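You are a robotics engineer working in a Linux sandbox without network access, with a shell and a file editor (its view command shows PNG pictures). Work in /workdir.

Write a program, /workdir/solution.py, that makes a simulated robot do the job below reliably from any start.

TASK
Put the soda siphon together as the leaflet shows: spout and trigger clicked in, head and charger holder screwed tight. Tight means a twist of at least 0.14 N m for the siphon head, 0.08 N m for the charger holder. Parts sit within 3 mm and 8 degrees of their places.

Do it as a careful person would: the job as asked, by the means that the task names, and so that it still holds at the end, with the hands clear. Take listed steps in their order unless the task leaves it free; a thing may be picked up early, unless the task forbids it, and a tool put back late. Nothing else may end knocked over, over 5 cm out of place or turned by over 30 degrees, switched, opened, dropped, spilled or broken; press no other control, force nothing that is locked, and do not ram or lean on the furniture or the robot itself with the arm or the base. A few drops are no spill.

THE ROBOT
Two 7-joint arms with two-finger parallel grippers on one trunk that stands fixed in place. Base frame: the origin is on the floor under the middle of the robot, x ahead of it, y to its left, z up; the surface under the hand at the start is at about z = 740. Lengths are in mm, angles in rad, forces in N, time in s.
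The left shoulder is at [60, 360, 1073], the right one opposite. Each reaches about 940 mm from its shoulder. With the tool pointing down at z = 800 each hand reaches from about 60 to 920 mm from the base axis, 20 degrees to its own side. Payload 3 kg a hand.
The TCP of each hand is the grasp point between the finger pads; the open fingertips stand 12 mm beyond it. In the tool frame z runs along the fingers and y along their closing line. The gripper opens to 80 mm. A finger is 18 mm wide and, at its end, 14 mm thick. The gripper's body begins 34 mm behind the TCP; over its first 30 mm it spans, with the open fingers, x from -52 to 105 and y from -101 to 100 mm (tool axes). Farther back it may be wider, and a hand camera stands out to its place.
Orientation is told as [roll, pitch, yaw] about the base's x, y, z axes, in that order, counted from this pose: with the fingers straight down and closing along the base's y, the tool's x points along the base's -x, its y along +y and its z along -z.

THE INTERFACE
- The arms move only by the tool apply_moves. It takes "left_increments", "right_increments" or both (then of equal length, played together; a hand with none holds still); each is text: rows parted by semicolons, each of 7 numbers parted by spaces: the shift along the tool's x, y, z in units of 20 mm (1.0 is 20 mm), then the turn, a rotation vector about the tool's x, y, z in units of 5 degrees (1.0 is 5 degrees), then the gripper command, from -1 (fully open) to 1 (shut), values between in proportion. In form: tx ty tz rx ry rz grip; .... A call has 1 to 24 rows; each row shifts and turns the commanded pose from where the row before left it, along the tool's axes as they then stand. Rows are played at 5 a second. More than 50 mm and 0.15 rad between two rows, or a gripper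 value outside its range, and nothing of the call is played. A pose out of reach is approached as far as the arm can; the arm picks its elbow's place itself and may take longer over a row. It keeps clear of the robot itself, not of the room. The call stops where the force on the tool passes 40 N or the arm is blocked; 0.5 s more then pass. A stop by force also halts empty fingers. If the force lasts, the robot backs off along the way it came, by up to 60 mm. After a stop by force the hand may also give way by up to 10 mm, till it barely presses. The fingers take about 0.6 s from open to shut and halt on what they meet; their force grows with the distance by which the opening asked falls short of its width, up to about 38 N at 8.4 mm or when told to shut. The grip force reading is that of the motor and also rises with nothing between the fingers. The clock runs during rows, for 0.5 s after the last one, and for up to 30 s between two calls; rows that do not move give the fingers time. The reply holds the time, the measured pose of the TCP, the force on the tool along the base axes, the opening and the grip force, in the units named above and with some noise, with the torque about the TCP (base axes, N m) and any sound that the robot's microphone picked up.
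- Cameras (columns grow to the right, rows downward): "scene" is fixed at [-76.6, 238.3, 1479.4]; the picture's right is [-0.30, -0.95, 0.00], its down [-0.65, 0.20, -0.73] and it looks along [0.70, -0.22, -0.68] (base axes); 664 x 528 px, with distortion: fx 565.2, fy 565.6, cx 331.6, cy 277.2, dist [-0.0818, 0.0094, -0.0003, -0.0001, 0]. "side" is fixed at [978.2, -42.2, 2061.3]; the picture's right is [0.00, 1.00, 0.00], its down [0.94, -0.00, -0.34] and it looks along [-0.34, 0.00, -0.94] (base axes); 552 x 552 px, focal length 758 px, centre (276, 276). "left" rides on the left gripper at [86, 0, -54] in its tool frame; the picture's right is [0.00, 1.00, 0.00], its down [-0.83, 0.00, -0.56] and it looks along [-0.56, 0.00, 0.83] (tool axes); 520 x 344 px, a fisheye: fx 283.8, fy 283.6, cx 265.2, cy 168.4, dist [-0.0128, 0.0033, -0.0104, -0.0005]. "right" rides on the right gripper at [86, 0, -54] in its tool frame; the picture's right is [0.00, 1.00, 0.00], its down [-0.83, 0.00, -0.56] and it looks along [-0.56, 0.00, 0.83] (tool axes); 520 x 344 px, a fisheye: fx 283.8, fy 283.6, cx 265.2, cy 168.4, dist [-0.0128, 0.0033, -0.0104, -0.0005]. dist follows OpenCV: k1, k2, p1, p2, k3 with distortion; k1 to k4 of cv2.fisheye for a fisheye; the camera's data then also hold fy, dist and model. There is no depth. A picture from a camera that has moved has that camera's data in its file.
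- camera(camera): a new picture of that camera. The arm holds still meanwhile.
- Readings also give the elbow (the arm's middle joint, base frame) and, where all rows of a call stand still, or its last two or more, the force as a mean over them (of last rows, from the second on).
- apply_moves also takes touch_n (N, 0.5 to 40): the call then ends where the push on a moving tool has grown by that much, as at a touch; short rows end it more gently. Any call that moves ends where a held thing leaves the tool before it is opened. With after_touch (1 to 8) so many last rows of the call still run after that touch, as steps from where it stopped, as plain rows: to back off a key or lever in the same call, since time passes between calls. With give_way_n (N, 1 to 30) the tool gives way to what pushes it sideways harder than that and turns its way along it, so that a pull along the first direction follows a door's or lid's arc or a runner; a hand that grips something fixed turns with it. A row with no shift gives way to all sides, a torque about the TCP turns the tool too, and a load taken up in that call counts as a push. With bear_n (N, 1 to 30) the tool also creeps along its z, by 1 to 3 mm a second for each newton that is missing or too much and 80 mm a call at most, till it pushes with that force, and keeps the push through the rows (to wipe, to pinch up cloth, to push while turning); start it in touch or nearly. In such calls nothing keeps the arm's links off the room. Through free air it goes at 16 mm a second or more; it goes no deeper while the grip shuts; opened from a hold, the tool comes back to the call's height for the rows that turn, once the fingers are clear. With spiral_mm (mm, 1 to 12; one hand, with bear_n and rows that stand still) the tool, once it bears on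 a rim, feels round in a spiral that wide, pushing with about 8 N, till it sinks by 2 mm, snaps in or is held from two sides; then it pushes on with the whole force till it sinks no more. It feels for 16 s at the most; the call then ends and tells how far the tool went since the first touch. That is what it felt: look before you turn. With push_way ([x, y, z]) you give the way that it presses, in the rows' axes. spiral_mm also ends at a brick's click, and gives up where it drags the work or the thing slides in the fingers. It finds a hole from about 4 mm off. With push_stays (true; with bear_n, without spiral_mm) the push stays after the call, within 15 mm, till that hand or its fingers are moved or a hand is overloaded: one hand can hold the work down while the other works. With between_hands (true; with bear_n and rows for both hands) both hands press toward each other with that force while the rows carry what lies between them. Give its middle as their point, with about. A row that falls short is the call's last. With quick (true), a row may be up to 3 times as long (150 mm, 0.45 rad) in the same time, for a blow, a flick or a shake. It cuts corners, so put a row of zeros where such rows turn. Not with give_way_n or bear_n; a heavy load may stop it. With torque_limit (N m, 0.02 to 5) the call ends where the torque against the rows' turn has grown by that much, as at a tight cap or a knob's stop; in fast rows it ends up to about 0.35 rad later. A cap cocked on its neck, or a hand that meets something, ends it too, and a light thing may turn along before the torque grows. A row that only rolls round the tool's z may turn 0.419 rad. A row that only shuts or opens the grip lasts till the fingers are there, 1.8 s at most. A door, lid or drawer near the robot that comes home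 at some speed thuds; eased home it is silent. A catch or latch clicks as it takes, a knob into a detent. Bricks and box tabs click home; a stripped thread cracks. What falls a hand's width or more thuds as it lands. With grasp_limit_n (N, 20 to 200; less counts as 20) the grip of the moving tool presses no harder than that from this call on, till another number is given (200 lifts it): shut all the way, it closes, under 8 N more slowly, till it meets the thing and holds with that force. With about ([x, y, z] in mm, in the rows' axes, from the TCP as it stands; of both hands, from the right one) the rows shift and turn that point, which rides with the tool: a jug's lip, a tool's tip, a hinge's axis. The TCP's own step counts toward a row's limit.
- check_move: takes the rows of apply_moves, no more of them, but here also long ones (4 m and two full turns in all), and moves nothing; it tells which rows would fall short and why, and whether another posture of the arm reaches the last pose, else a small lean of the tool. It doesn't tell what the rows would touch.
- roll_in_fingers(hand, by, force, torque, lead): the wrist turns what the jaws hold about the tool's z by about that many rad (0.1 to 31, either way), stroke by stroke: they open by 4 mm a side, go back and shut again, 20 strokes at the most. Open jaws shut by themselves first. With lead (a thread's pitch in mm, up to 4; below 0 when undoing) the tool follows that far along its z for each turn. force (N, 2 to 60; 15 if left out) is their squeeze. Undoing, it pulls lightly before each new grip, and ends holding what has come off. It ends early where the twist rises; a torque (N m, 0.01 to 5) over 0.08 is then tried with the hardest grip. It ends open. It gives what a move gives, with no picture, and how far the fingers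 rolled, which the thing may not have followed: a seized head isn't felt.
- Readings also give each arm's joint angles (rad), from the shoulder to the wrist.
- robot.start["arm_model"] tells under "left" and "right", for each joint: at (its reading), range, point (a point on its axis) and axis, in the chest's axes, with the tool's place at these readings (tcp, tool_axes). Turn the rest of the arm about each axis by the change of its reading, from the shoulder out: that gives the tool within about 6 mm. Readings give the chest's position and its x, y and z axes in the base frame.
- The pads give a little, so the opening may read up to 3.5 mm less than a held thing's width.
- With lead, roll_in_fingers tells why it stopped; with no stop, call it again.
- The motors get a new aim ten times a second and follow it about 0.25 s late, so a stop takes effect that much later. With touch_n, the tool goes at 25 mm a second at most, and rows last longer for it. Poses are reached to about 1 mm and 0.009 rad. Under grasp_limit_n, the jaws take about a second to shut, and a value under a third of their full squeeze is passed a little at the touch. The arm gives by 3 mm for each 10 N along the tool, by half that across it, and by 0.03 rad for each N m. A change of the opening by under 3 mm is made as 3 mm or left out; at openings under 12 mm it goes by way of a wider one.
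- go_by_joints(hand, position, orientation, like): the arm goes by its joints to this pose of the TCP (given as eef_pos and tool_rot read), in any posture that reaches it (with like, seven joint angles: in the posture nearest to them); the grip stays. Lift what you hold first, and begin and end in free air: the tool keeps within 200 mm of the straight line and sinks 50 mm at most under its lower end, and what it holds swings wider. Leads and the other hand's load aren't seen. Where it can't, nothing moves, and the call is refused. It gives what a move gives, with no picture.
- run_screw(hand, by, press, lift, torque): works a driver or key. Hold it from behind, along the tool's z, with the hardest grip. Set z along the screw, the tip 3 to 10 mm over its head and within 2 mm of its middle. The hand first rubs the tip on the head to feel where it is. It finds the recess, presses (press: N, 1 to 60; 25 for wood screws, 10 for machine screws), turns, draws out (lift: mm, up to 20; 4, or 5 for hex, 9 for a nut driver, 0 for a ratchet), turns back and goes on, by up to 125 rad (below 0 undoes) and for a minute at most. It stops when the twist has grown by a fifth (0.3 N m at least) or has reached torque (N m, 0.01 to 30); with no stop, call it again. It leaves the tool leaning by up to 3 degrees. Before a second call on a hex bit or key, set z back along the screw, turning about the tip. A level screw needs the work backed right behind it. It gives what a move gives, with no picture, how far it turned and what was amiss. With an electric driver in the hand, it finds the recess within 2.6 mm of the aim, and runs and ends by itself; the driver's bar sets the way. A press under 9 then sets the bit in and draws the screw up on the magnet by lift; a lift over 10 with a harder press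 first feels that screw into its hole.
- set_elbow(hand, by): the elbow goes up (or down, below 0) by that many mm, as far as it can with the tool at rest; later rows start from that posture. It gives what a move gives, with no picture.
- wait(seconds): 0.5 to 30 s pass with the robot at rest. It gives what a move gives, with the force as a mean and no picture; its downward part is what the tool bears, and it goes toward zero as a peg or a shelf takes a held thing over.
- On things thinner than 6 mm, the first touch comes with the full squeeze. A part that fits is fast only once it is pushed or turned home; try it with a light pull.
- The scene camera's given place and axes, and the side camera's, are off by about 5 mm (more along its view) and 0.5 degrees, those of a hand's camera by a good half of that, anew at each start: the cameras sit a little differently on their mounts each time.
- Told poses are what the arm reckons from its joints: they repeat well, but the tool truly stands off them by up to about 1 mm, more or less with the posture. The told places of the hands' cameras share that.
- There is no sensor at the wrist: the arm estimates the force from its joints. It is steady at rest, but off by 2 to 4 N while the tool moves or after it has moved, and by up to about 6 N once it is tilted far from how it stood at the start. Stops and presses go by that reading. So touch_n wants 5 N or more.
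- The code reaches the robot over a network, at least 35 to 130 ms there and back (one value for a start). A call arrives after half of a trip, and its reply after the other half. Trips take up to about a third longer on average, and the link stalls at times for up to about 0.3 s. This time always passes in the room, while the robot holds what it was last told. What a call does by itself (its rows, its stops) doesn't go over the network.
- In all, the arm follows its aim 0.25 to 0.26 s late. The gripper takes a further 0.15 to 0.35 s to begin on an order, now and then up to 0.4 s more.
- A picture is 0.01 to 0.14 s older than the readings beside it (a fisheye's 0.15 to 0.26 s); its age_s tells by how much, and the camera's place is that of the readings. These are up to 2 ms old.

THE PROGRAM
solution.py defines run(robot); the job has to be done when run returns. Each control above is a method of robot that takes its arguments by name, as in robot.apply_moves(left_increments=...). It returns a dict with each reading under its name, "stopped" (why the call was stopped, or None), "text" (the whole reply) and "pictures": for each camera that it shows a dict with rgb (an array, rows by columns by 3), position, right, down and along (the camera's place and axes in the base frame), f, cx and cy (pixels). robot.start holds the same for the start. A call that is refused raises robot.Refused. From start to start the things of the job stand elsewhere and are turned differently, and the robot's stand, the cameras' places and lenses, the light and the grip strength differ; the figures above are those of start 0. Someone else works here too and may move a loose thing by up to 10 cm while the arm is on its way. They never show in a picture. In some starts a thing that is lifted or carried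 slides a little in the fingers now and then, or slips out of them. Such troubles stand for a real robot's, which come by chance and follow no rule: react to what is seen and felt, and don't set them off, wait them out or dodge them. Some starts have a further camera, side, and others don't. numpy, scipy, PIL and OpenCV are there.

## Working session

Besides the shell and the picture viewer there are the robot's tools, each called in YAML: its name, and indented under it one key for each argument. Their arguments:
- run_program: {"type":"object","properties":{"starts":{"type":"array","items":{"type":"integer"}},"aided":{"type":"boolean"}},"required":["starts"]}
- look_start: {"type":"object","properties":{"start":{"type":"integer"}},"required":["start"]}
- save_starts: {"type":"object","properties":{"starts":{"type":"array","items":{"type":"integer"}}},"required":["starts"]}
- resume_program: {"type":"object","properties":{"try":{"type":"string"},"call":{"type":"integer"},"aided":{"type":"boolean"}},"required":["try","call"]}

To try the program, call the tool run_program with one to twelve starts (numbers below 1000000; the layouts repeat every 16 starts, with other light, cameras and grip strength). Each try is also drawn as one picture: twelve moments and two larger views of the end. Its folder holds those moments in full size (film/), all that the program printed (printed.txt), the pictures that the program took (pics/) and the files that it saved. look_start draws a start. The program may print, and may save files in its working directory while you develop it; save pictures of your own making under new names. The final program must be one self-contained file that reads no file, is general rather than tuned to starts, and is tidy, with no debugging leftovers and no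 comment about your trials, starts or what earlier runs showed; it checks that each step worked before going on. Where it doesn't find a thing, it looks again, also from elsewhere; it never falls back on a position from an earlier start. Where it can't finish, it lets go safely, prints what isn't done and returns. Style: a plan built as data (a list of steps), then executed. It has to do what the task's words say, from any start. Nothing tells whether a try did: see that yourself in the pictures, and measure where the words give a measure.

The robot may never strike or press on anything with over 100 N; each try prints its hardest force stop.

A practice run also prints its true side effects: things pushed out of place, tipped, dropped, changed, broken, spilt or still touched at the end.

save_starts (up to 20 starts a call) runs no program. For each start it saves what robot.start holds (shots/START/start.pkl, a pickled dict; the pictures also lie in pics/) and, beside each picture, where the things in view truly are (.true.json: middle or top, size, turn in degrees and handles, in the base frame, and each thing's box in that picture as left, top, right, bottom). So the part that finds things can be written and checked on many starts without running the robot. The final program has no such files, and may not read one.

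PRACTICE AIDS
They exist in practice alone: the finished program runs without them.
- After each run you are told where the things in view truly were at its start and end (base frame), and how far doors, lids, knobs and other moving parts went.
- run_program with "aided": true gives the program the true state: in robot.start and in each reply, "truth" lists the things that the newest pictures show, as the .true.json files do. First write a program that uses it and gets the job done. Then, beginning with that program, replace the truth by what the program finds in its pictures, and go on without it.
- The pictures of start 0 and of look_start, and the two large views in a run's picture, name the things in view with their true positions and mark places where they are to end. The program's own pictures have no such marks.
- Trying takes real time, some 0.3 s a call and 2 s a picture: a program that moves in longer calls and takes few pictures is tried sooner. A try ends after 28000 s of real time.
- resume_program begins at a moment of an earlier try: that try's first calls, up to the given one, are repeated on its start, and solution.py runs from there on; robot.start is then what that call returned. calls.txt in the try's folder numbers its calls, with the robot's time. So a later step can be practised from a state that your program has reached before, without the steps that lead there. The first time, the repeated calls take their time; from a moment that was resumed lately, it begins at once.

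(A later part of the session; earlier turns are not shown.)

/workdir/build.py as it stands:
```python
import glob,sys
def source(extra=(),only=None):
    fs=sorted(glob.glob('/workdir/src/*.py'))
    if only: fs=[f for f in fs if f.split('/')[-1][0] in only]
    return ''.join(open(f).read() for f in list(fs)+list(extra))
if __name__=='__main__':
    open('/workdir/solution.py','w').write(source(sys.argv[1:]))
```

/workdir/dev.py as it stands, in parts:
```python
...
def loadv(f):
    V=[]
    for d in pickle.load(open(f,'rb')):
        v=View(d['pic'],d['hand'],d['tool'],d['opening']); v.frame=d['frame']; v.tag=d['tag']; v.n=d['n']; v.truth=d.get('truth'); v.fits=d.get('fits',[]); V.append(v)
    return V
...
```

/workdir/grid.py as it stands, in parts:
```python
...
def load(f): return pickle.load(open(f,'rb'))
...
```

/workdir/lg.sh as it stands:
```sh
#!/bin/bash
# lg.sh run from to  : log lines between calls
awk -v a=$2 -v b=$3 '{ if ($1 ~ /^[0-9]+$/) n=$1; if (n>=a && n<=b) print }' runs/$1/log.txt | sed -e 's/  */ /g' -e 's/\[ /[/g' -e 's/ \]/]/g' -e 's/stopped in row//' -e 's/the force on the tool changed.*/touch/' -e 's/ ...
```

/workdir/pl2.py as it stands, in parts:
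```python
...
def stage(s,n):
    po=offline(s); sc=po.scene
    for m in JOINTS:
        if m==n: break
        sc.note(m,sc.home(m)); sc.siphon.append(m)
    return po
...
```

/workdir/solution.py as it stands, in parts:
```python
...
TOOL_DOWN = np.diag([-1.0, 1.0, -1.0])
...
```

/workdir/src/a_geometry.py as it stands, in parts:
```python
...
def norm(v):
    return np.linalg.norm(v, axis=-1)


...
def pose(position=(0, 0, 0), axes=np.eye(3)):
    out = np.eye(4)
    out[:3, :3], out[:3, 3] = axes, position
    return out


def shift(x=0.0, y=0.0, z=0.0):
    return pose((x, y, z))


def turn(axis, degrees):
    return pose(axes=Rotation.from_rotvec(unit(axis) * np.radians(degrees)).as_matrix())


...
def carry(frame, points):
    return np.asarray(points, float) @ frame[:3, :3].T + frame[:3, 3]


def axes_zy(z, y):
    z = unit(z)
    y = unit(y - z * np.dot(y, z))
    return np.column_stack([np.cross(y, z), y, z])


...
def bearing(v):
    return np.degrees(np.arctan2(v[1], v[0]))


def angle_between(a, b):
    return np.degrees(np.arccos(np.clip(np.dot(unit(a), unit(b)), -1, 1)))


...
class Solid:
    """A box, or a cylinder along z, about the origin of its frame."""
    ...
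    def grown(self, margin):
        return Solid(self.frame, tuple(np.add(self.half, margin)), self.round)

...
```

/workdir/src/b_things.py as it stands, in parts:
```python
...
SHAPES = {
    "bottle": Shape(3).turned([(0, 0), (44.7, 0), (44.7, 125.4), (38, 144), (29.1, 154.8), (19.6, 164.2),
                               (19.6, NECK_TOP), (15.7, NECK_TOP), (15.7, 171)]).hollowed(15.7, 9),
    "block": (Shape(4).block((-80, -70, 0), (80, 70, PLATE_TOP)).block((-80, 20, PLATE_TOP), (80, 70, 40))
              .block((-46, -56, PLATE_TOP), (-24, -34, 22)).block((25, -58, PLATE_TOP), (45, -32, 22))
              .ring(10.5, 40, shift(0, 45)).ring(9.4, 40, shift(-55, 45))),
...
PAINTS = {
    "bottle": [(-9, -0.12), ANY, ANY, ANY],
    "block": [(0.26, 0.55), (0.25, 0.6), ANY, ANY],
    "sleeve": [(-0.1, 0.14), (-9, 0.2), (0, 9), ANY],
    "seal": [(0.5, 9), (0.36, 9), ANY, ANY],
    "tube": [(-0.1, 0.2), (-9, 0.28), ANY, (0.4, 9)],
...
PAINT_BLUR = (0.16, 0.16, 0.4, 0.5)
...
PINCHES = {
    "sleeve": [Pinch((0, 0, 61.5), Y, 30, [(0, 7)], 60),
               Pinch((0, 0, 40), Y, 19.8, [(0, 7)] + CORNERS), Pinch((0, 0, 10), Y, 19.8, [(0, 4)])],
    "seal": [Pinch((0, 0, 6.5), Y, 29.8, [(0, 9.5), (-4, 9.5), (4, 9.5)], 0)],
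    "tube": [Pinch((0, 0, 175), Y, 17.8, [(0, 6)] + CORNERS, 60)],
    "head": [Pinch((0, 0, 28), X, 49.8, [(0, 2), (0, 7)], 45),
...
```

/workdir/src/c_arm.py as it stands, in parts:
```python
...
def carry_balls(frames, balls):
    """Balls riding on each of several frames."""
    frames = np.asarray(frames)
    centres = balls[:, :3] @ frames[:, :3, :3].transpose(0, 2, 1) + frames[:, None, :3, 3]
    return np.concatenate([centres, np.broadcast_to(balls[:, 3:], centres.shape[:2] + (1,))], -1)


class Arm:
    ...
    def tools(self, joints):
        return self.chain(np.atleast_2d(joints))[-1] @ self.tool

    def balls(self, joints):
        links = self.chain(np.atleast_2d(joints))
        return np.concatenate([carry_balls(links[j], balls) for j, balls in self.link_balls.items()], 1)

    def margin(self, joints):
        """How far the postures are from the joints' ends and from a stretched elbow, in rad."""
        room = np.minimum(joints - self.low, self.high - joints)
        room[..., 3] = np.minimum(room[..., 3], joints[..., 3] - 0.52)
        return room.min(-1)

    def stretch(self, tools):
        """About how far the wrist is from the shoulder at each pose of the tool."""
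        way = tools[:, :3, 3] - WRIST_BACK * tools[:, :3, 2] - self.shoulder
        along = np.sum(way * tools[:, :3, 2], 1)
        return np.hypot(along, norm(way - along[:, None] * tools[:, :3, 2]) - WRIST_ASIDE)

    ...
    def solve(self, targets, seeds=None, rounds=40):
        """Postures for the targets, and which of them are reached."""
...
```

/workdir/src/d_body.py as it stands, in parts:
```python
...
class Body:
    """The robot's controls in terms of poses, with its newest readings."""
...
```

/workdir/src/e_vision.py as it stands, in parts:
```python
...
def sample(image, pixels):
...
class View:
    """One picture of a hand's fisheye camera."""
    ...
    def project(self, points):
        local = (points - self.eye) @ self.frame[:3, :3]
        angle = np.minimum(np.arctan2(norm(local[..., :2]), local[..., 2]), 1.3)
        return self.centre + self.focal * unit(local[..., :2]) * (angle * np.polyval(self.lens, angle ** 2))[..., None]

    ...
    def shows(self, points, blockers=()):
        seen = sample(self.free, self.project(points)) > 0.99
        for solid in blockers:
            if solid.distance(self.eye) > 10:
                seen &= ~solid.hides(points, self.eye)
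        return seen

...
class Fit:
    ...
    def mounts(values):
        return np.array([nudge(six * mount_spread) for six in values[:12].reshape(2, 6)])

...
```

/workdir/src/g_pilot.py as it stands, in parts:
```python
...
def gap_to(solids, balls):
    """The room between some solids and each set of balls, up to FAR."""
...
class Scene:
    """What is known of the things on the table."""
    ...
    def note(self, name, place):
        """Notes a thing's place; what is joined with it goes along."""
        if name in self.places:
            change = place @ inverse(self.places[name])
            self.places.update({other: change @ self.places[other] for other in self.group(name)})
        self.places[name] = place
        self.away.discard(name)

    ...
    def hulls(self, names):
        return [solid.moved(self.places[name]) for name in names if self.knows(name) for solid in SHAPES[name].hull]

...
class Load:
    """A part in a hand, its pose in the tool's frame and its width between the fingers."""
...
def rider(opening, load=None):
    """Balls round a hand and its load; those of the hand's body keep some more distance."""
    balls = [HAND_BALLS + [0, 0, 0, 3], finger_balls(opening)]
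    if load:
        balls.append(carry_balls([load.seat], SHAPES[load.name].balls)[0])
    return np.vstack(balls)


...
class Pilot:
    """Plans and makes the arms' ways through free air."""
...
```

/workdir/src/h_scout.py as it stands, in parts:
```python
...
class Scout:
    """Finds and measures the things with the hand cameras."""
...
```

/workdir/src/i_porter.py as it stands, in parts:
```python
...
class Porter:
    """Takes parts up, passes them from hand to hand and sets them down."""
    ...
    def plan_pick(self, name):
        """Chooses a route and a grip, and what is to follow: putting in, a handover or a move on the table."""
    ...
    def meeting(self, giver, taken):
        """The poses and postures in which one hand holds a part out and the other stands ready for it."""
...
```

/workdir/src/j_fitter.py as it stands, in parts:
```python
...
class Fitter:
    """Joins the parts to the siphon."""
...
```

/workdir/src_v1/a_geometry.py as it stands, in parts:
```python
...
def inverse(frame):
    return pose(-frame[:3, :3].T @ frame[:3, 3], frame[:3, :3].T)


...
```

```bash
cd /workdir && cat > rs.py <<'EOF'
import sys; sys.ONLY='abcdefghij'
from dev import *
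def restore(path):
    st=pickle.load(open(path,'rb'))
    class R: start=st['start']
    f=Fitter(Porter(Scout(Pilot(Body(R),Scene(st['table'],st['places'],st['away'],st['siphon'],[Solid(*c) for c in st['clutter']])))))
    b=f.body; b.mounts,b.offsets=st['mounts'],st['offsets']; f.scout.middle,f.scout.ground=st['middle'],st['ground']
    f.scout.sightings={n:[View(p,h,t,o,b.mounts[h]) for _,p,h,t,o in V] for n,V in st['sight'].items()}
    return f
def tilt(T): return round(angle_between(T[:3,2],-Z))
EOF
cat > t4.py <<'EOF'
from rs import *
f=restore('runs/018_start24/state759.pkl'); sc=f.scene; po=f.porter
for P in (pose((432.7,-5.8,749.3),axes_zy((-1,-0.04,0),Y)),):
    sc.note('charger',P); t=time.time()
    r,g,ready,taken=po.plan_pick('charger'); print(time.time()-t,r.hand,ready,r.joints)
    f.pilot.loads[r.hand]=Load('charger',inverse(g.pose),g.width)
    give,gq,ready,rq=po.meeting(r.hand,taken); print(give,gq)
    arm=f.body.arms[r.hand]; Q=np.linspace(r.joints,gq,11); T=arm.tools(Q); print(T[:,:3,3]); print(arm.low,arm.high)
EOF
OMP_NUM_THREADS=1 python3 t4.py
```

```text
43.74458956718445 left True [0.55 0.31 0.04 1.63 0.44 1.85 0.61]
[[   0.49    0.58   -0.65  469.59]
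 [  -0.53   -0.4    -0.75  -82.16]
 [  -0.69    0.71    0.11 1169.6 ]
 [   0.      0.      0.      1.  ]] [ 0.44  0.34  0.    1.83  1.51  1.86 -2.96]
[[ 436.32   -5.66 1088.97]
 [ 429.12  -17.17 1091.37]
 [ 424.05  -28.47 1095.67]
 [ 421.27  -39.32 1101.65]
 [ 420.9   -49.48 1109.08]
 [ 422.99  -58.69 1117.72]
 [ 427.58  -66.71 1127.29]
 [ 434.63  -73.3  1137.53]
 [ 444.08  -78.21 1148.18]
 [ 455.79  -81.23 1158.96]
 [ 469.59  -82.16 1169.6 ]]
[-2.86 -1.73 -2.86  0.1  -2.86 -0.58 -3.65] [2.86 1.73 2.86 3.04 2.86 3.12 2.08]
```

```bash
cd /workdir && grep -h REFUSED runs/*/log.txt | cut -d' ' -f2- | sort | uniq -c; python3 - <<'EOF'
import glob,re
out=[]
for f in glob.glob('runs/018*/log.txt'):
    last={}
    for l in open(f):
        m=re.match(r'(\d+) t\d+ (\w\w)\d+ .*?\b([lr]) \[.*q7 (\S+)',l)
        if m:
            q=float(m[4])
            if m[2]=='go' and m[3] in last: out.append((round(abs(q-last[m[3]]),2),f[5:16],m[1]))
            last[m[3]]=q
print(sorted(out)[-12:])
EOF
grep -n -B2 REFUSED runs/018_start{16,17,20}/log.txt | cut -c1-200 | head -30;  ./lg.sh 018_start24 876 915 200 | grep -v "T \|look"| grep -v " go1 .*op \(79\|80\)" | cut -c1-175
```

```text
      9 REFUSED go_by_joints was refused: it found no way there; nothing moved
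[(4.52, '018_start16', '563'), (4.52, '018_start16', '61'), (4.52, '018_start16', '637'), (4.53, '018_start16', '193'), (4.53, '018_start16', '267'), (4.53, '018_start16', '415'), (4.54, '018_start20', '60'), (4.54, '018_start24', '61'), (4.55, '018_start17', '266'), (4.55, '018_start17', '328'), (4.55, '018_start17', '61'), (4.76, '018_start24', '961')]
runs/018_start17/log.txt-375-277 t474 go1  r [ 299.4 -520.1 1252.9] [ 0.  -0.2  0. ] F [0.4, 0.5, -1.3] Mz -0.12 op 31.0 q7 -0.57 
runs/018_start17/log.txt-376-278 t474 ap1  l [ 300.3  520.9 1253.4] [ 0.  -0.1  0. ] F [-0.3, -0.4, 0.5] Mz -0.24 op 79.5 q7 -0.57 
runs/018_start17/log.txt:377:279 REFUSED go_by_joints was refused: it found no way there; nothing moved
--
runs/018_start17/log.txt-424-   = plan_pick right tilt 1 merit -0.1 w17.8 ready False handover False cpu34
runs/018_start17/log.txt-425->> pick tube
runs/018_start17/log.txt:426:334 REFUSED go_by_joints was refused: it found no way there; nothing moved
--
runs/018_start17/log.txt-431-   = plan_pick right tilt 1 merit -0.1 w17.8 ready False handover False cpu31
runs/018_start17/log.txt-432->> pick tube
runs/018_start17/log.txt:433:335 REFUSED go_by_joints was refused: it found no way there; nothing moved
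--
runs/018_start17/log.txt-438-   = plan_pick right tilt 1 merit -0.1 w17.8 ready False handover False cpu31
runs/018_start17/log.txt-439->> pick tube
runs/018_start17/log.txt:440:336 REFUSED go_by_joints was refused: it found no way there; nothing moved
--
runs/018_start17/log.txt-445-   = plan_pick right tilt 1 merit -0.1 w17.8 ready False handover False cpu35
runs/018_start17/log.txt-446->> pick tube
runs/018_start17/log.txt:447:337 REFUSED go_by_joints was refused: it found no way there; nothing moved
--
runs/018_start17/log.txt-452-   = plan_pick right tilt 1 merit -0.1 w17.8 ready False handover False cpu31
runs/018_start17/log.txt-453->> pick tube
runs/018_start17/log.txt:454:338 REFUSED go_by_joints was refused: it found no way there; nothing moved
876 REFUSED go_by_joints was refused: it found no way there; nothing moved
!! hand_over go_by_joints was refused: it found no way there; nothing moved
> withdraw
> insert charger
>> set_down left
877 t1516 go1 l [388.4 -6.1 1090.1] [0. 44.9 -0.2] F [0.4, 0.3, -2.1] Mz 0.17 op 16.8 q7 0.6 
878 t1518 ap13 l [388.8 -5.7 905.8] [0. 45.3 0.2] F [0.8, 0.2, -1.2] Mz 0.1 op 0.0 q7 0.46 STOP  8 (left hand): the held thing left the tool; the commanded pose is now the mea
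 | heard: thud
879 t1519 wa1 secon=0.8 l [388.6 -5.7 906.2] [-0.1 45.1 0.2] F [1.2, 0.1, -0.9] Mz 0.04 op 0.0 q7 0.46 
879 t1519 wa1 secon=0.8 r [300.2 -519.8 1253.] [0. -0.1 -0.1] F [-0.9, -0.1, -1.1] Mz 0.05 op 80.0 q7 -0.57 
!! set_down the charger slipped out of the left hand
> withdraw
880 t1522 ap9 l [388.6 -5.5 1088.7] [0. 45.1 0.2] F [0.8, 1.4, -0.8] Mz 0.16 op 0.0 q7 0.61 
> insert charger
881 t1525 go1 l [299.2 520.7 1253.5] [0. -0.2 0.] F [-1.5, -2.7, -0.2] Mz 0.12 op 0.0 q7 -0.57 
882 t1525 ap1 r [300.1 -519.8 1253.] [0. -0.1 -0.1] F [-1.2, 0.0, -1.3] Mz 0.0 op 80.0 q7 -0.57 
>> spot charger 220
 judged charger 0.00 0.00
 = spot [589.1 -216.5 749.] z[-1.0, 0.03, 0.0] yaw0.0 cpu8
>> plan_pick charger
!! plan_pick no hand can get at the charger
> withdraw
> insert charger
901 t1556 ap1 r [471.7 -23.3 1088.6] [-0.1 14.4 166.3] F [-2.6, 0.2, -1.9] Mz -0.02 op 80.0 q7 -2.02 
```

```bash
cd /workdir && ./lg.sh 018_start24 876 956 200 | grep "T charger\|=\|!!\|^>" | cut -c1-175; python3 - <<'EOF'
from rs import *
f=restore('runs/018_start24/state759.pkl'); sc=f.scene
for n,p in sc.places.items(): print(n,p[:3,3])
for c in sc.clutter: print(c.frame[:3,3],c.half, c.frame[:3,1])
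EOF
```

```text
!! hand_over go_by_joints was refused: it found no way there; nothing moved
> withdraw
> insert charger
>> set_down left
 T charger [399.0, -7.0, 1084.0] 89.0 89 [1072.0, 1095.0]
 T charger [439.0, -7.0, 764.0] 138.0 108 [743.0, 785.0]
879 t1519 wa1 secon=0.8 l [388.6 -5.7 906.2] [-0.1 45.1 0.2] F [1.2, 0.1, -0.9] Mz 0.04 op 0.0 q7 0.46 
879 t1519 wa1 secon=0.8 r [300.2 -519.8 1253.] [0. -0.1 -0.1] F [-0.9, -0.1, -1.1] Mz 0.05 op 80.0 q7 -0.57 
 T charger [519.0, -8.0, 749.0] 89.0 90 [738.0, 760.0]
!! set_down the charger slipped out of the left hand
> withdraw
> insert charger
>> spot charger 220
 = spot [589.1 -216.5 749.] z[-1.0, 0.03, 0.0] yaw0.0 cpu8
>> plan_pick charger
!! plan_pick no hand can get at the charger
> withdraw
> insert charger
>> spot charger 220
 = spot [550.6 -7.8 750.5] z[-1.0, -0.01, -0.02] yaw-173.1 cpu6
>> plan_pick charger
 = plan_pick left tilt 31 merit -7.5 w17.8 ready True handover False cpu85
>> pick charger
>>> confirm charger left
 = confirm [550.7 -8.6 750.4] z[-1.0, 0.01, -0.02] yaw-174.3 cpu0
925 t1623 ap5 touch=10 l [492. -8.4 773.5] [-0.2 31.2 179.3] F [0.2, -0.5, 0.5] Mz -0.03 op 30.8 q7 -0.93 
927 t1625 ap6 touch=7 l [501.6 -7.9 759.1] [-0.2 31.2 179.8] F [-0.9, -1.2, -0.9] Mz -0.05 op 30.8 q7 -0.91 
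928 t1627 ap1 grasp=200 l [501.7 -7.9 759.] [-0.3 31.2 179.8] F [-0.9, -1.2, -0.7] Mz -0.06 op 16.4 q7 -0.91 
 T charger [518.0, -9.0, 793.0] 88.0 90 [782.0, 804.0]
 T charger [517.0, -9.0, 1082.0] 88.0 90 [1071.0, 1093.0]
 T charger [291.0, -90.0, 1126.0] -43.0 1 [1093.0, 1159.0]
 T charger [292.0, -90.0, 1015.0] -43.0 1 [983.0, 1048.0]
>> watch left
 T charger [292.0, -90.0, 1015.0] -43.0 1 [982.0, 1048.0]
 T charger [292.0, -90.0, 1015.0] -43.0 1 [983.0, 1048.0]
 = watch 230 cpu2
>> align left
 T charger [292.0, -90.0, 1015.0] -43.0 1 [982.0, 1048.0]
 = align floor 0.0 tool [297.9 -99.7 1000.5] z[-0.44, 0.74, -0.51] yaw-58.2 change [0.9 -0.9 0.5] [0.7 0. -0.3] cpu1
 T charger [293.0, -92.0, 1001.0] -43.0 1 [968.0, 1033.0]
>> align left
 T charger [293.0, -92.0, 1001.0] -43.0 1 [968.0, 1034.0]
 T charger [293.0, -92.0, 1001.0] -43.0 1 [968.0, 1033.0]
 = align floor 0.0 tool [298.1 -99.3 1000.2] z[-0.44, 0.73, -0.51] yaw-58.3 change [0.1 0.3 -0.3] [-0.1 0.5 0.] cpu1
 T charger [293.0, -91.0, 996.0] -43.0 0 [963.0, 1028.0]
>> lower left
 T charger [293.0, -92.0, 995.0] -43.0 0 [963.0, 1028.0]
 T charger [292.0, -91.0, 995.0] -43.0 0 [963.0, 1028.0]
 T charger [293.0, -92.0, 996.0] -43.0 0 [963.0, 1028.0]
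949 t1659 ap6 touch=5 l [298.1 -99.4 1005.4] [-0.8 -59.3 122.5] F [-1.9, -1.3, -2.7] Mz -0.19 op 16.4 q7 -3.04 
 T charger [293.0, -92.0, 988.0] -43.0 1 [956.0, 1021.0]
950 t1660 ap2 touch=5 l [297.7 -99.4 1000.8] [-0.8 -59.3 122.] F [-2.0, 1.0, 0.1] Mz -0.09 op 16.4 q7 -3.05 
 T charger [293.0, -91.0, 984.0] -43.0 1 [951.0, 1016.0]
 = lower True cpu0
>> let_go left
 T charger [292.0, -91.0, 984.0] -43.0 0 [951.0, 1016.0]
 = misfit charger [0.23, 0.21, 0.35]
==== set the holder over the charger (after call 956)
> insert holder
>> plan_pick holder
 = plan_pick left tilt 30 merit -1.8 w29.6 ready True handover True cpu11
>> pick holder
bottle [293.5  -92.01 739.32]
block [640.29 -45.14 740.07]
tube [292.47 -91.5  754.74]
head [292.31 -91.9  905.44]
holder [ 454.65 -172.2   755.07]
sleeve [293.33 -91.89 851.91]
seal [292.33 -91.22 914.28]
trigger [281.83 -57.53 947.11]
spout [ 301.92 -122.94  948.73]
charger [840.09  65.19 740.66]
[ 808.42 -314.28  859.85] (np.float64(350.8948364765191), np.float64(155.0), np.float64(30.5)) [-0.01 -0.5   0.87]
[ 794.19 -788.47  874.51] (np.float64(450.8948364765191), np.float64(422.97316261646813), np.float64(134.50600850033035)) [-0.03 -1.    0.  ]
```

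View /workdir/runs/018_start24/film.png

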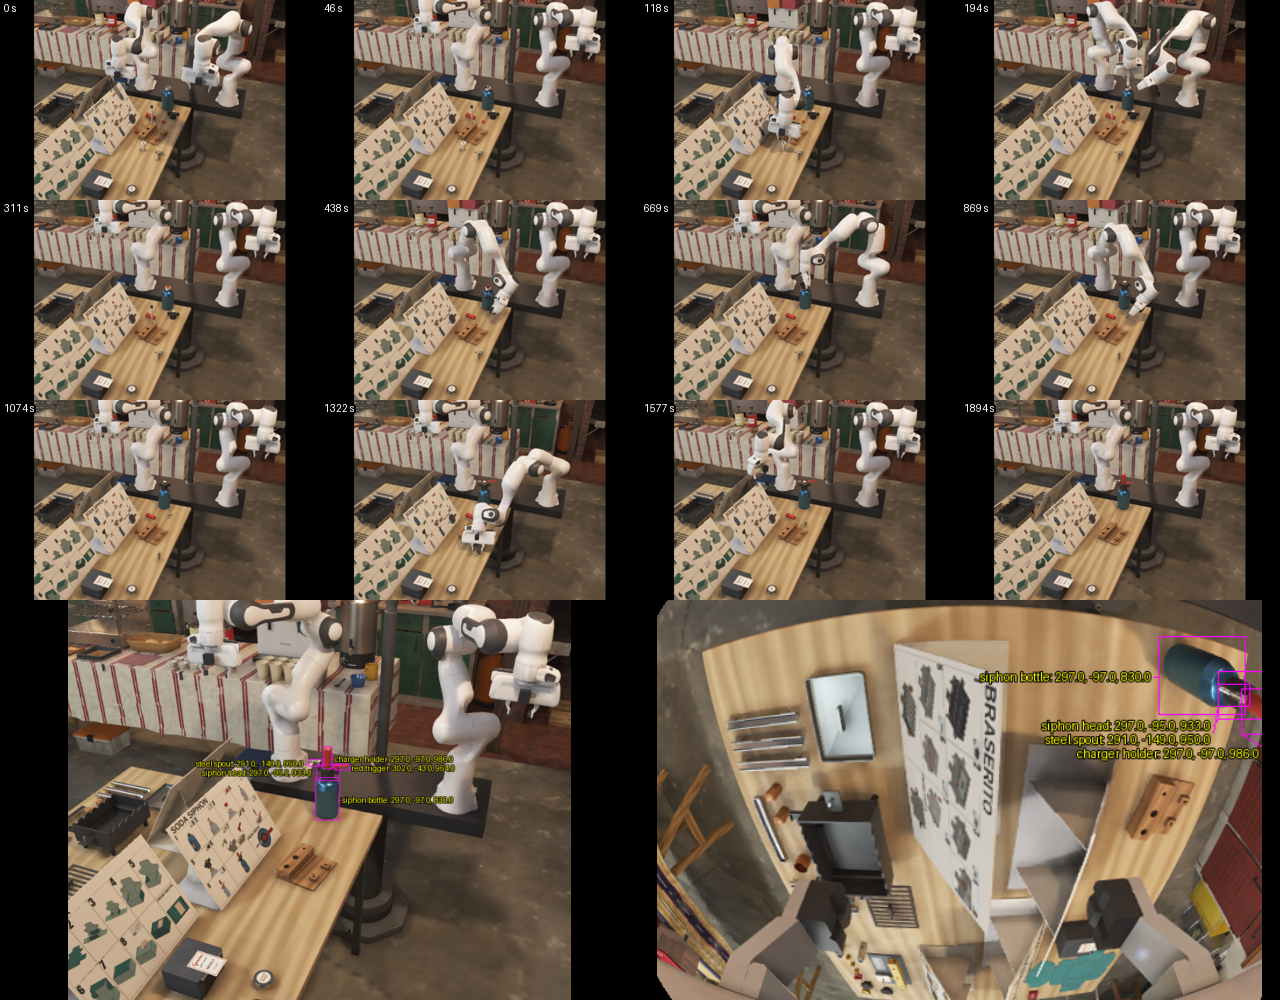

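```bash
cd /workdir && export OMP_NUM_THREADS=1 && python3 pl2.py p v/hard_c1.png && python3 pl5.py
```

```text
18 spout [867. -61. 745.] bottle [449. -77.] block [747.  72.]
    1.1 r 3 -35 35 0.12 {'block': 1} {'behind': 11} [0.39, 1.48, -0.05, 0.64, -0.25, 0.43, 0.46]
    -1.9 r 3 -10 35 0.14 {'block': -2} {'behind': 4} [0.34, 1.48, 0.04, 0.66, 0.22, 0.42, -0.4]
    -1.9 r 3 -20 35 0.18 {'block': -2} {'behind': 8} [0.36, 1.46, 0.01, 0.7, 0.03, 0.37, -0.05]
23 spout [ 893. -176.  746.] bottle [ 574. -194.] block [ 740. -104.]
    -2.4 r 3 -50 35 0.28 {'block': -2} {} [0.19, 1.36, 0.02, 0.8, 0.68, 0.63, -1.25]
    -14.0 r 3 -35 50 0.04 {'block': -14} {'leaf': 1} [0.1, 1.51, 0.08, 0.56, 0.96, 0.88, 1.46]
    -21.0 r 3 50 25 0.13 {'block': -6} {'bottle': 7, 'tube': -1, 'head': -21, 'sleeve': 15, 'seal': 9} [0.3, 1.43, -0.04, 0.65, -0.37, 0.77, 0.98]
29 seal [ 784. -127.  745.] bottle [584. -45.] block [740.  -6.]
    10.7 r 0 5 15 0.56 {} {} [0.26, 1.14, 0.01, 1.08, 0.31, 0.97, 1.3]
    10.4 r 0 0 15 0.47 {} {} [0.27, 1.08, 0.01, 1.21, 0.34, 0.81, 1.61]
    10.0 r 0 10 15 0.39 {'leaf': 10} {'tube': 13} [0.27, 1.07, 0.01, 1.24, 0.35, 0.77, 1.69]
30 seal [649. 405. 744.] bottle [511. 324.] block [578. 533.]
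    6.8 l 0 0 0 1.01 {'block': 8, 'charger': 7, 'leaf': 7} {'bottle': 7, 'tube': 8, 'sleeve': 14} [-0.08, 0.66, 0.0, 2.02, -0.0, 0.45, -0.08]
    6.8 l 0 10 0 1.01 {'block': 8, 'charger': 10} {'bottle': 7, 'tube': 8, 'sleeve': 14} [-0.08, 0.66, -0.0, 2.02, -0.0, 0.45, -0.16]
    6.6 l 0 5 0 1.01 {'block': 9, 'charger': 7} {'bottle': 7, 'tube': 8, 'sleeve': 14} [-0.08, 0.66, -0.0, 2.02, -0.0, 0.45, -0.25]
```

View /workdir/v/hard_c1.png

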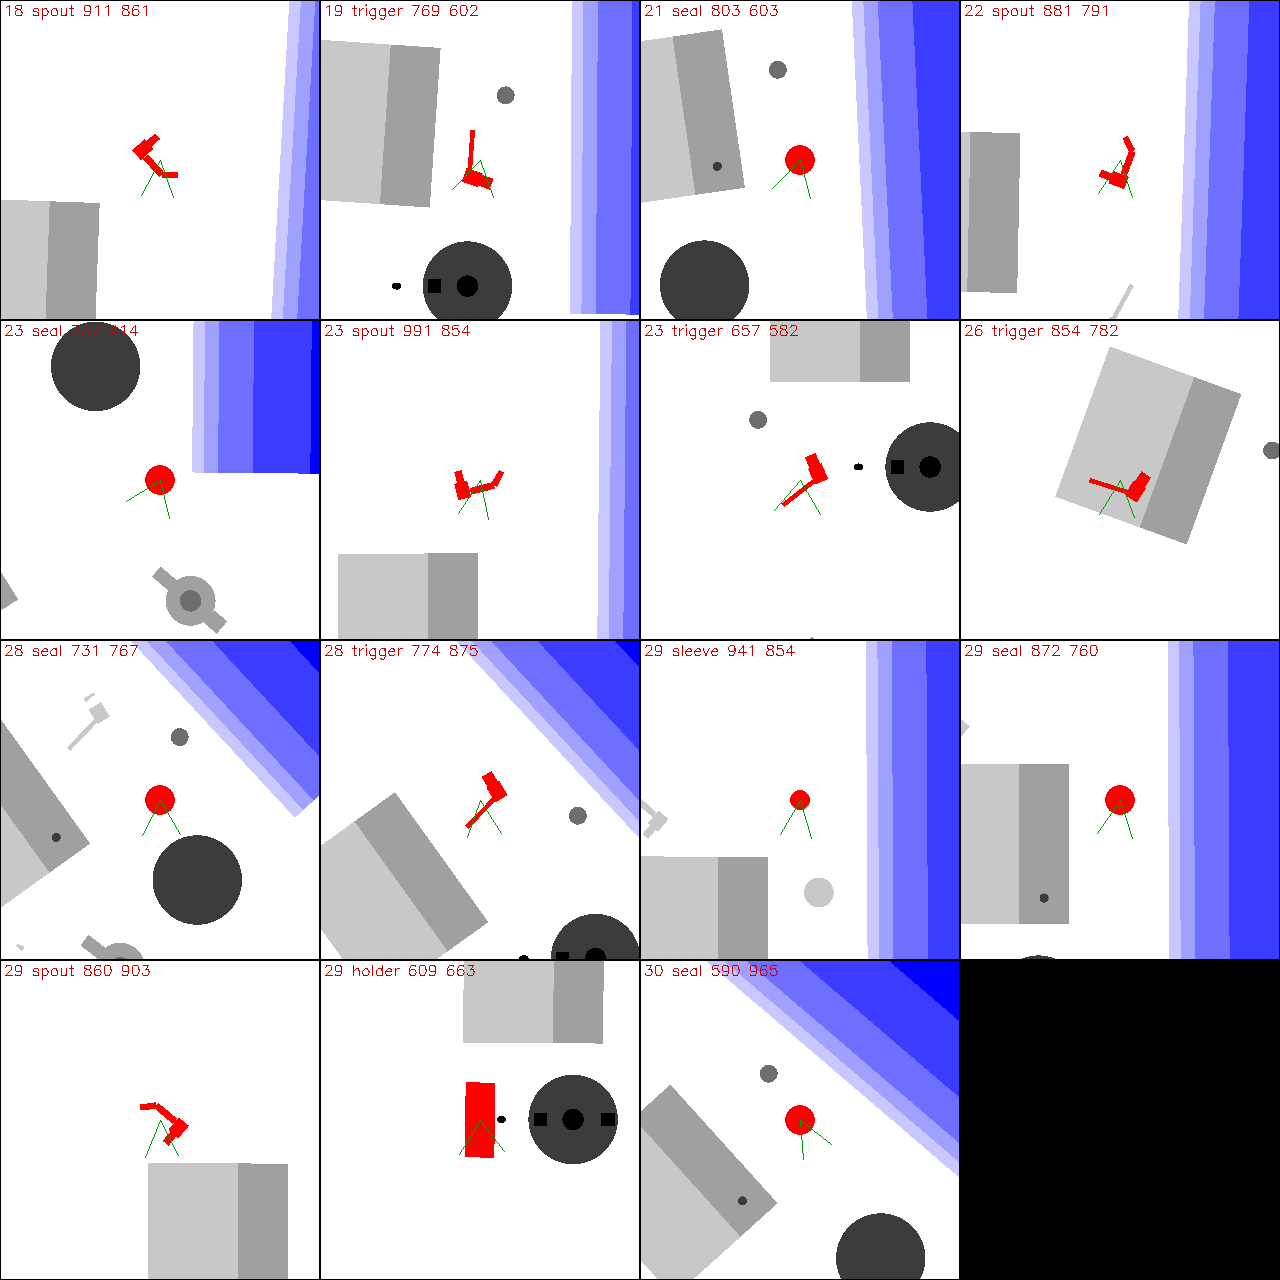

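```bash
cd /workdir && export OMP_NUM_THREADS=1 && cat > pl6.py <<'EOF'
from pl2 import *
rng=np.random.default_rng(0)
for s,n in [(18,'spout'),(23,'spout')]:
    po=stage(s,n); sc=po.scene; P=sc.places[n]; res=[]
    parts={m:sc.hulls([m]) for m in sc.places if m!=n}; parts['leaf']=[c.grown(5) for c in sc.clutter]
    h='right'; arm=po.body.arms[h]
    spots={'body':((0,0,8.3),17),'z':((0,-1,2.4),28.4),'tenon':((0,0,-6),9),'pipe':((0,20,11),8),'knee':((0,31.5,11),9),'end':((0,38,5),8)}
    for nm,(pt,_) in spots.items():
      for leanmax in (0,12):
        c=carry(P,pt); N=6000
        yaw=rng.uniform(-180,180,N); tl=rng.uniform(15,55,N); ln=rng.uniform(-leanmax,leanmax,N)
        T=np.array([pose(c)@turn(Z,a)@pose(axes=TOOL_DOWN)@turn(Y,b)@turn(X,l)@shift(rng.uniform(-7,7),0,-rng.uniform(5,10)) for a,b,l in zip(yaw,tl*rng.choice([-1,1],N),ln)])
        T=T[arm.stretch(T)<716]
        pts=carry(P,SHAPES[n].balls[:,:3]); rad=SHAPES[n].balls[:,3]
        out=[]
        for t in T:
            L=carry(inverse(t),pts); m=(np.abs(L[:,0])<9+rad)&(L[:,2]<12+rad)
            lo,hi=(L[m,1]-rad[m]).min(),(L[m,1]+rad[m]).max(); t=t@shift(y=(lo+hi)/2); w=hi-lo
            B=carry_balls([t],rider(w+10)); 
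            if (B[...,2]-B[...,3]).min()<sc.table+0.5: continue
            gh={m:gap_to(S,B)[0] for m,S in parts.items()}; out.append((min(gh.values()),w,t,gh))
        out.sort(key=lambda o:-o[0])
        for g,w,t,gh in out[:60]:
            q,ok=arm.solve([t]); gl=min(gap_to(S,arm.balls(q))[0] for S in parts.values())
            if ok[0] and gl>0 and arm.margin(q)[0]>0.02:
                print(s,nm,leanmax,'gap %.1f links %.0f w %.0f tilt %d yaw %d lean %.0f margin %.2f'%(g,gl,w,tilt(t),bearing(t[:3,2]),np.degrees(np.arcsin(t[2,1])),arm.margin(q)[0]),'line in part',(inverse(P)@t)[:3,1],flush=True); break
EOF
time python3 pl6.py
```

```text
18 body 0 gap 2.6 links 6 w 24 tilt 36 yaw 1 lean 0 margin 0.18 line in part [-0.06  0.66 -0.75]
18 body 12 gap -5.3 links 10 w 18 tilt 54 yaw -8 lean -6 margin 0.23 line in part [ 0.04  0.83 -0.56]
18 z 0 gap -4.3 links 2 w 23 tilt 50 yaw -5 lean 0 margin 0.17 line in part [-0.06  0.73 -0.68]
18 z 12 gap -4.0 links 3 w 27 tilt 39 yaw 23 lean -2 margin 0.25 line in part [ 0.    0.36 -0.93]
18 tenon 0 gap -2.0 links 2 w 23 tilt 52 yaw -4 lean 0 margin 0.11 line in part [-0.06  0.72 -0.69]
18 tenon 12 gap -10.4 links 0 w 25 tilt 50 yaw 6 lean 1 margin 0.19 line in part [-0.07  0.57 -0.82]
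18 pipe 0 gap 7.1 links 20 w 48 tilt 29 yaw -14 lean 0 margin 0.17 line in part [-0.07  0.83 -0.55]
18 pipe 12 gap 18.6 links 4 w 23 tilt 33 yaw 56 lean 3 margin 0.16 line in part [-0.02 -0.32 -0.95]
18 knee 0 gap 9.7 links 1 w 12 tilt 23 yaw 48 lean 0 margin 0.20 line in part [-0.01  0.1   0.99]
18 end 0 gap 2.8 links 20 w 47 tilt 26 yaw -10 lean 0 margin 0.19 line in part [-0.07  0.79 -0.61]
23 body 0 gap 9.5 links 0 w 47 tilt 15 yaw 7 lean 0 margin 0.22 line in part [-0.08  0.99  0.11]
23 body 12 gap 8.7 links 2 w 50 tilt 20 yaw 21 lean 3 margin 0.27 line in part [ 0.03 -1.   -0.01]
23 z 0 gap 2.3 links 3 w 19 tilt 25 yaw 42 lean 0 margin 0.16 line in part [ 0.07 -0.88  0.47]
23 z 12 gap 4.0 links 3 w 17 tilt 26 yaw 38 lean 2 margin 0.27 line in part [ 0.05 -0.93  0.37]
23 tenon 0 gap -1.1 links 3 w 17 tilt 32 yaw 41 lean 0 margin 0.31 line in part [ 0.08 -0.89  0.46]
23 tenon 12 gap 9.7 links 1 w 15 tilt 31 yaw 44 lean -7 margin 0.05 line in part [ 0.03  0.95 -0.32]
23 pipe 0 gap 7.0 links 1 w 51 tilt 19 yaw 24 lean 0 margin 0.19 line in part [ 0.08 -0.98  0.19]
23 pipe 12 gap 15.5 links 5 w 51 tilt 20 yaw 29 lean -4 margin 0.21 line in part [-0.02  1.   -0.1 ]
23 knee 0 gap 9.3 links 0 w 51 tilt 20 yaw 20 lean 0 margin 0.27 line in part [-0.08  0.99 -0.11]
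23 knee 12 gap 10.7 links 0 w 51 tilt 21 yaw 21 lean -1 margin 0.30 line in part [-0.07  0.99 -0.09]
23 end 0 gap 3.4 links 2 w 51 tilt 20 yaw 25 lean 0 margin 0.26 line in part [ 0.08 -0.98  0.2 ]
real	0m25.537s
user	0m25.384s
sys	0m0.075s
```

```bash
cd /workdir && grep -h "|" runs/018*/log.txt | sed 's/[0-9.]\+/N/g' | sort | uniq -c | sort -rn | cut -c1-220; grep -n -B4 -A3 "other arm" runs/018*/log.txt | grep -v " T " | cut -c1-230 | head -30
```

```text
      5      | heard: thud
      4      | heard: snap
      1      | stopped (right hand): the held thing left the tool; the commanded pose is now the measured one
      1      | stopped (left hand): the held thing left the tool; the commanded pose is now the measured one
      1      | right hand out of reach, approached as far as the arm can: row N (row N: the arm would meet the other arm; short by N mm and N rad)
runs/018_start17/log.txt-363-   = plan_pick right tilt 1 merit -0.1 w17.8 ready False handover False cpu37
runs/018_start17/log.txt-364->> pick tube
runs/018_start17/log.txt-365-272 t465 go1  r [ 180.7  374.6 1086.7] [   0.1    1.4 -137.3] F [0.7, 0.4, -0.8] Mz -0.12 op 80.0 q7 -2.45 
runs/018_start17/log.txt-366-273 t467 ap11  r [ 181.   375.2 1076.4] [   0.1    1.3 -137.3] F [0.2, 0.7, -0.6] Mz -0.1 op 31.0 q7 -2.46 
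runs/018_start17/log.txt:367:     | right hand out of reach, approached as far as the arm can: row 1 (row 1: the arm would meet the other arm; short by 14.0 mm and 0.0 rad)
runs/018_start17/log.txt-368->>> confirm tube right
runs/018_start17/log.txt-369-275 look r view 67
runs/018_start17/log.txt-370-   judged tube 0.20 0.20
```

```bash
cd /workdir && export OMP_NUM_THREADS=1 && cat > t5.py <<'EOF'
from rs import *
for s in (16,17,20,24):
    V=loadv(f'runs/018_start{s}/data.pkl'); out=[]
    for v in V:
        if not v.fits: continue
        T={NAMES.get(t['name']):t for t in v.truth or []}
        for n,P in v.fits[-1:]:
            if n in('bottle',): continue
            pts=carry(P,SHAPES[n].balls[:,:3]); L=sample(v.looks,v.project(pts[v.shows(pts)]))
            if not len(L): continue
            low,high=np.array(PAINTS[n],np.float32).T
            a=np.clip(0.5+np.minimum(L-low,high-L)/np.float32(PAINT_BLUR),0,1)
            err=norm(np.array(T[n]['centre'])-carry(P,SHAPES[n].middle)) if n in T else 99
            out.append((n,err<7,round(float(a[:,:2].prod(1).mean()),2)))
    for n in PINCHES:
        print(s,n,'there',sorted(o[2] for o in out if o[0]==n and o[1])[:8],'absent',sorted(o[2] for o in out if o[0]==n and not o[1])[-5:])
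EOF
python3 t5.py | grep -v "there \[\] absent \[\]"
```

```text
16 sleeve there [0.62, 0.73, 0.91] absent []
16 seal there [0.96] absent []
17 sleeve there [0.29, 0.77, 0.91] absent []
17 seal there [0.94, 0.96, 0.96, 1.0, 1.0] absent []
17 tube there [0.2, 0.2] absent [0.92]
20 sleeve there [0.37, 0.74, 0.85] absent []
20 seal there [0.65, 0.85, 0.89, 0.89, 0.92, 0.92] absent []
20 tube there [0.1, 0.27, 0.87] absent []
20 head there [0.15, 0.17, 0.36, 0.36, 0.4, 0.41, 0.42, 0.43] absent []
20 spout there [0.94, 0.97, 0.98, 1.0, 1.0, 1.0, 1.0, 1.0] absent []
20 trigger there [0.09, 0.82, 0.87, 0.88, 1.0] absent []
20 charger there [0.95, 0.98, 1.0] absent []
20 holder there [0.83, 0.85, 0.92, 0.92, 0.95] absent []
24 sleeve there [0.69, 0.72, 0.8, 0.81] absent []
24 seal there [0.86, 0.92, 0.93] absent []
24 tube there [0.22, 0.24, 0.25, 0.26] absent []
24 head there [0.34, 0.35, 0.36, 0.42, 0.73, 0.73, 0.73, 0.74] absent []
24 spout there [0.99, 1.0, 1.0, 1.0, 1.0, 1.0, 1.0, 1.0] absent []
24 trigger there [0.11, 0.66, 0.96, 0.98, 0.99] absent []
24 charger there [0.94, 0.94, 0.99, 0.99, 0.99, 1.0, 1.0] absent []
24 holder there [0.77, 0.77, 0.85, 0.94, 0.96, 0.98, 1.0] absent []
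```

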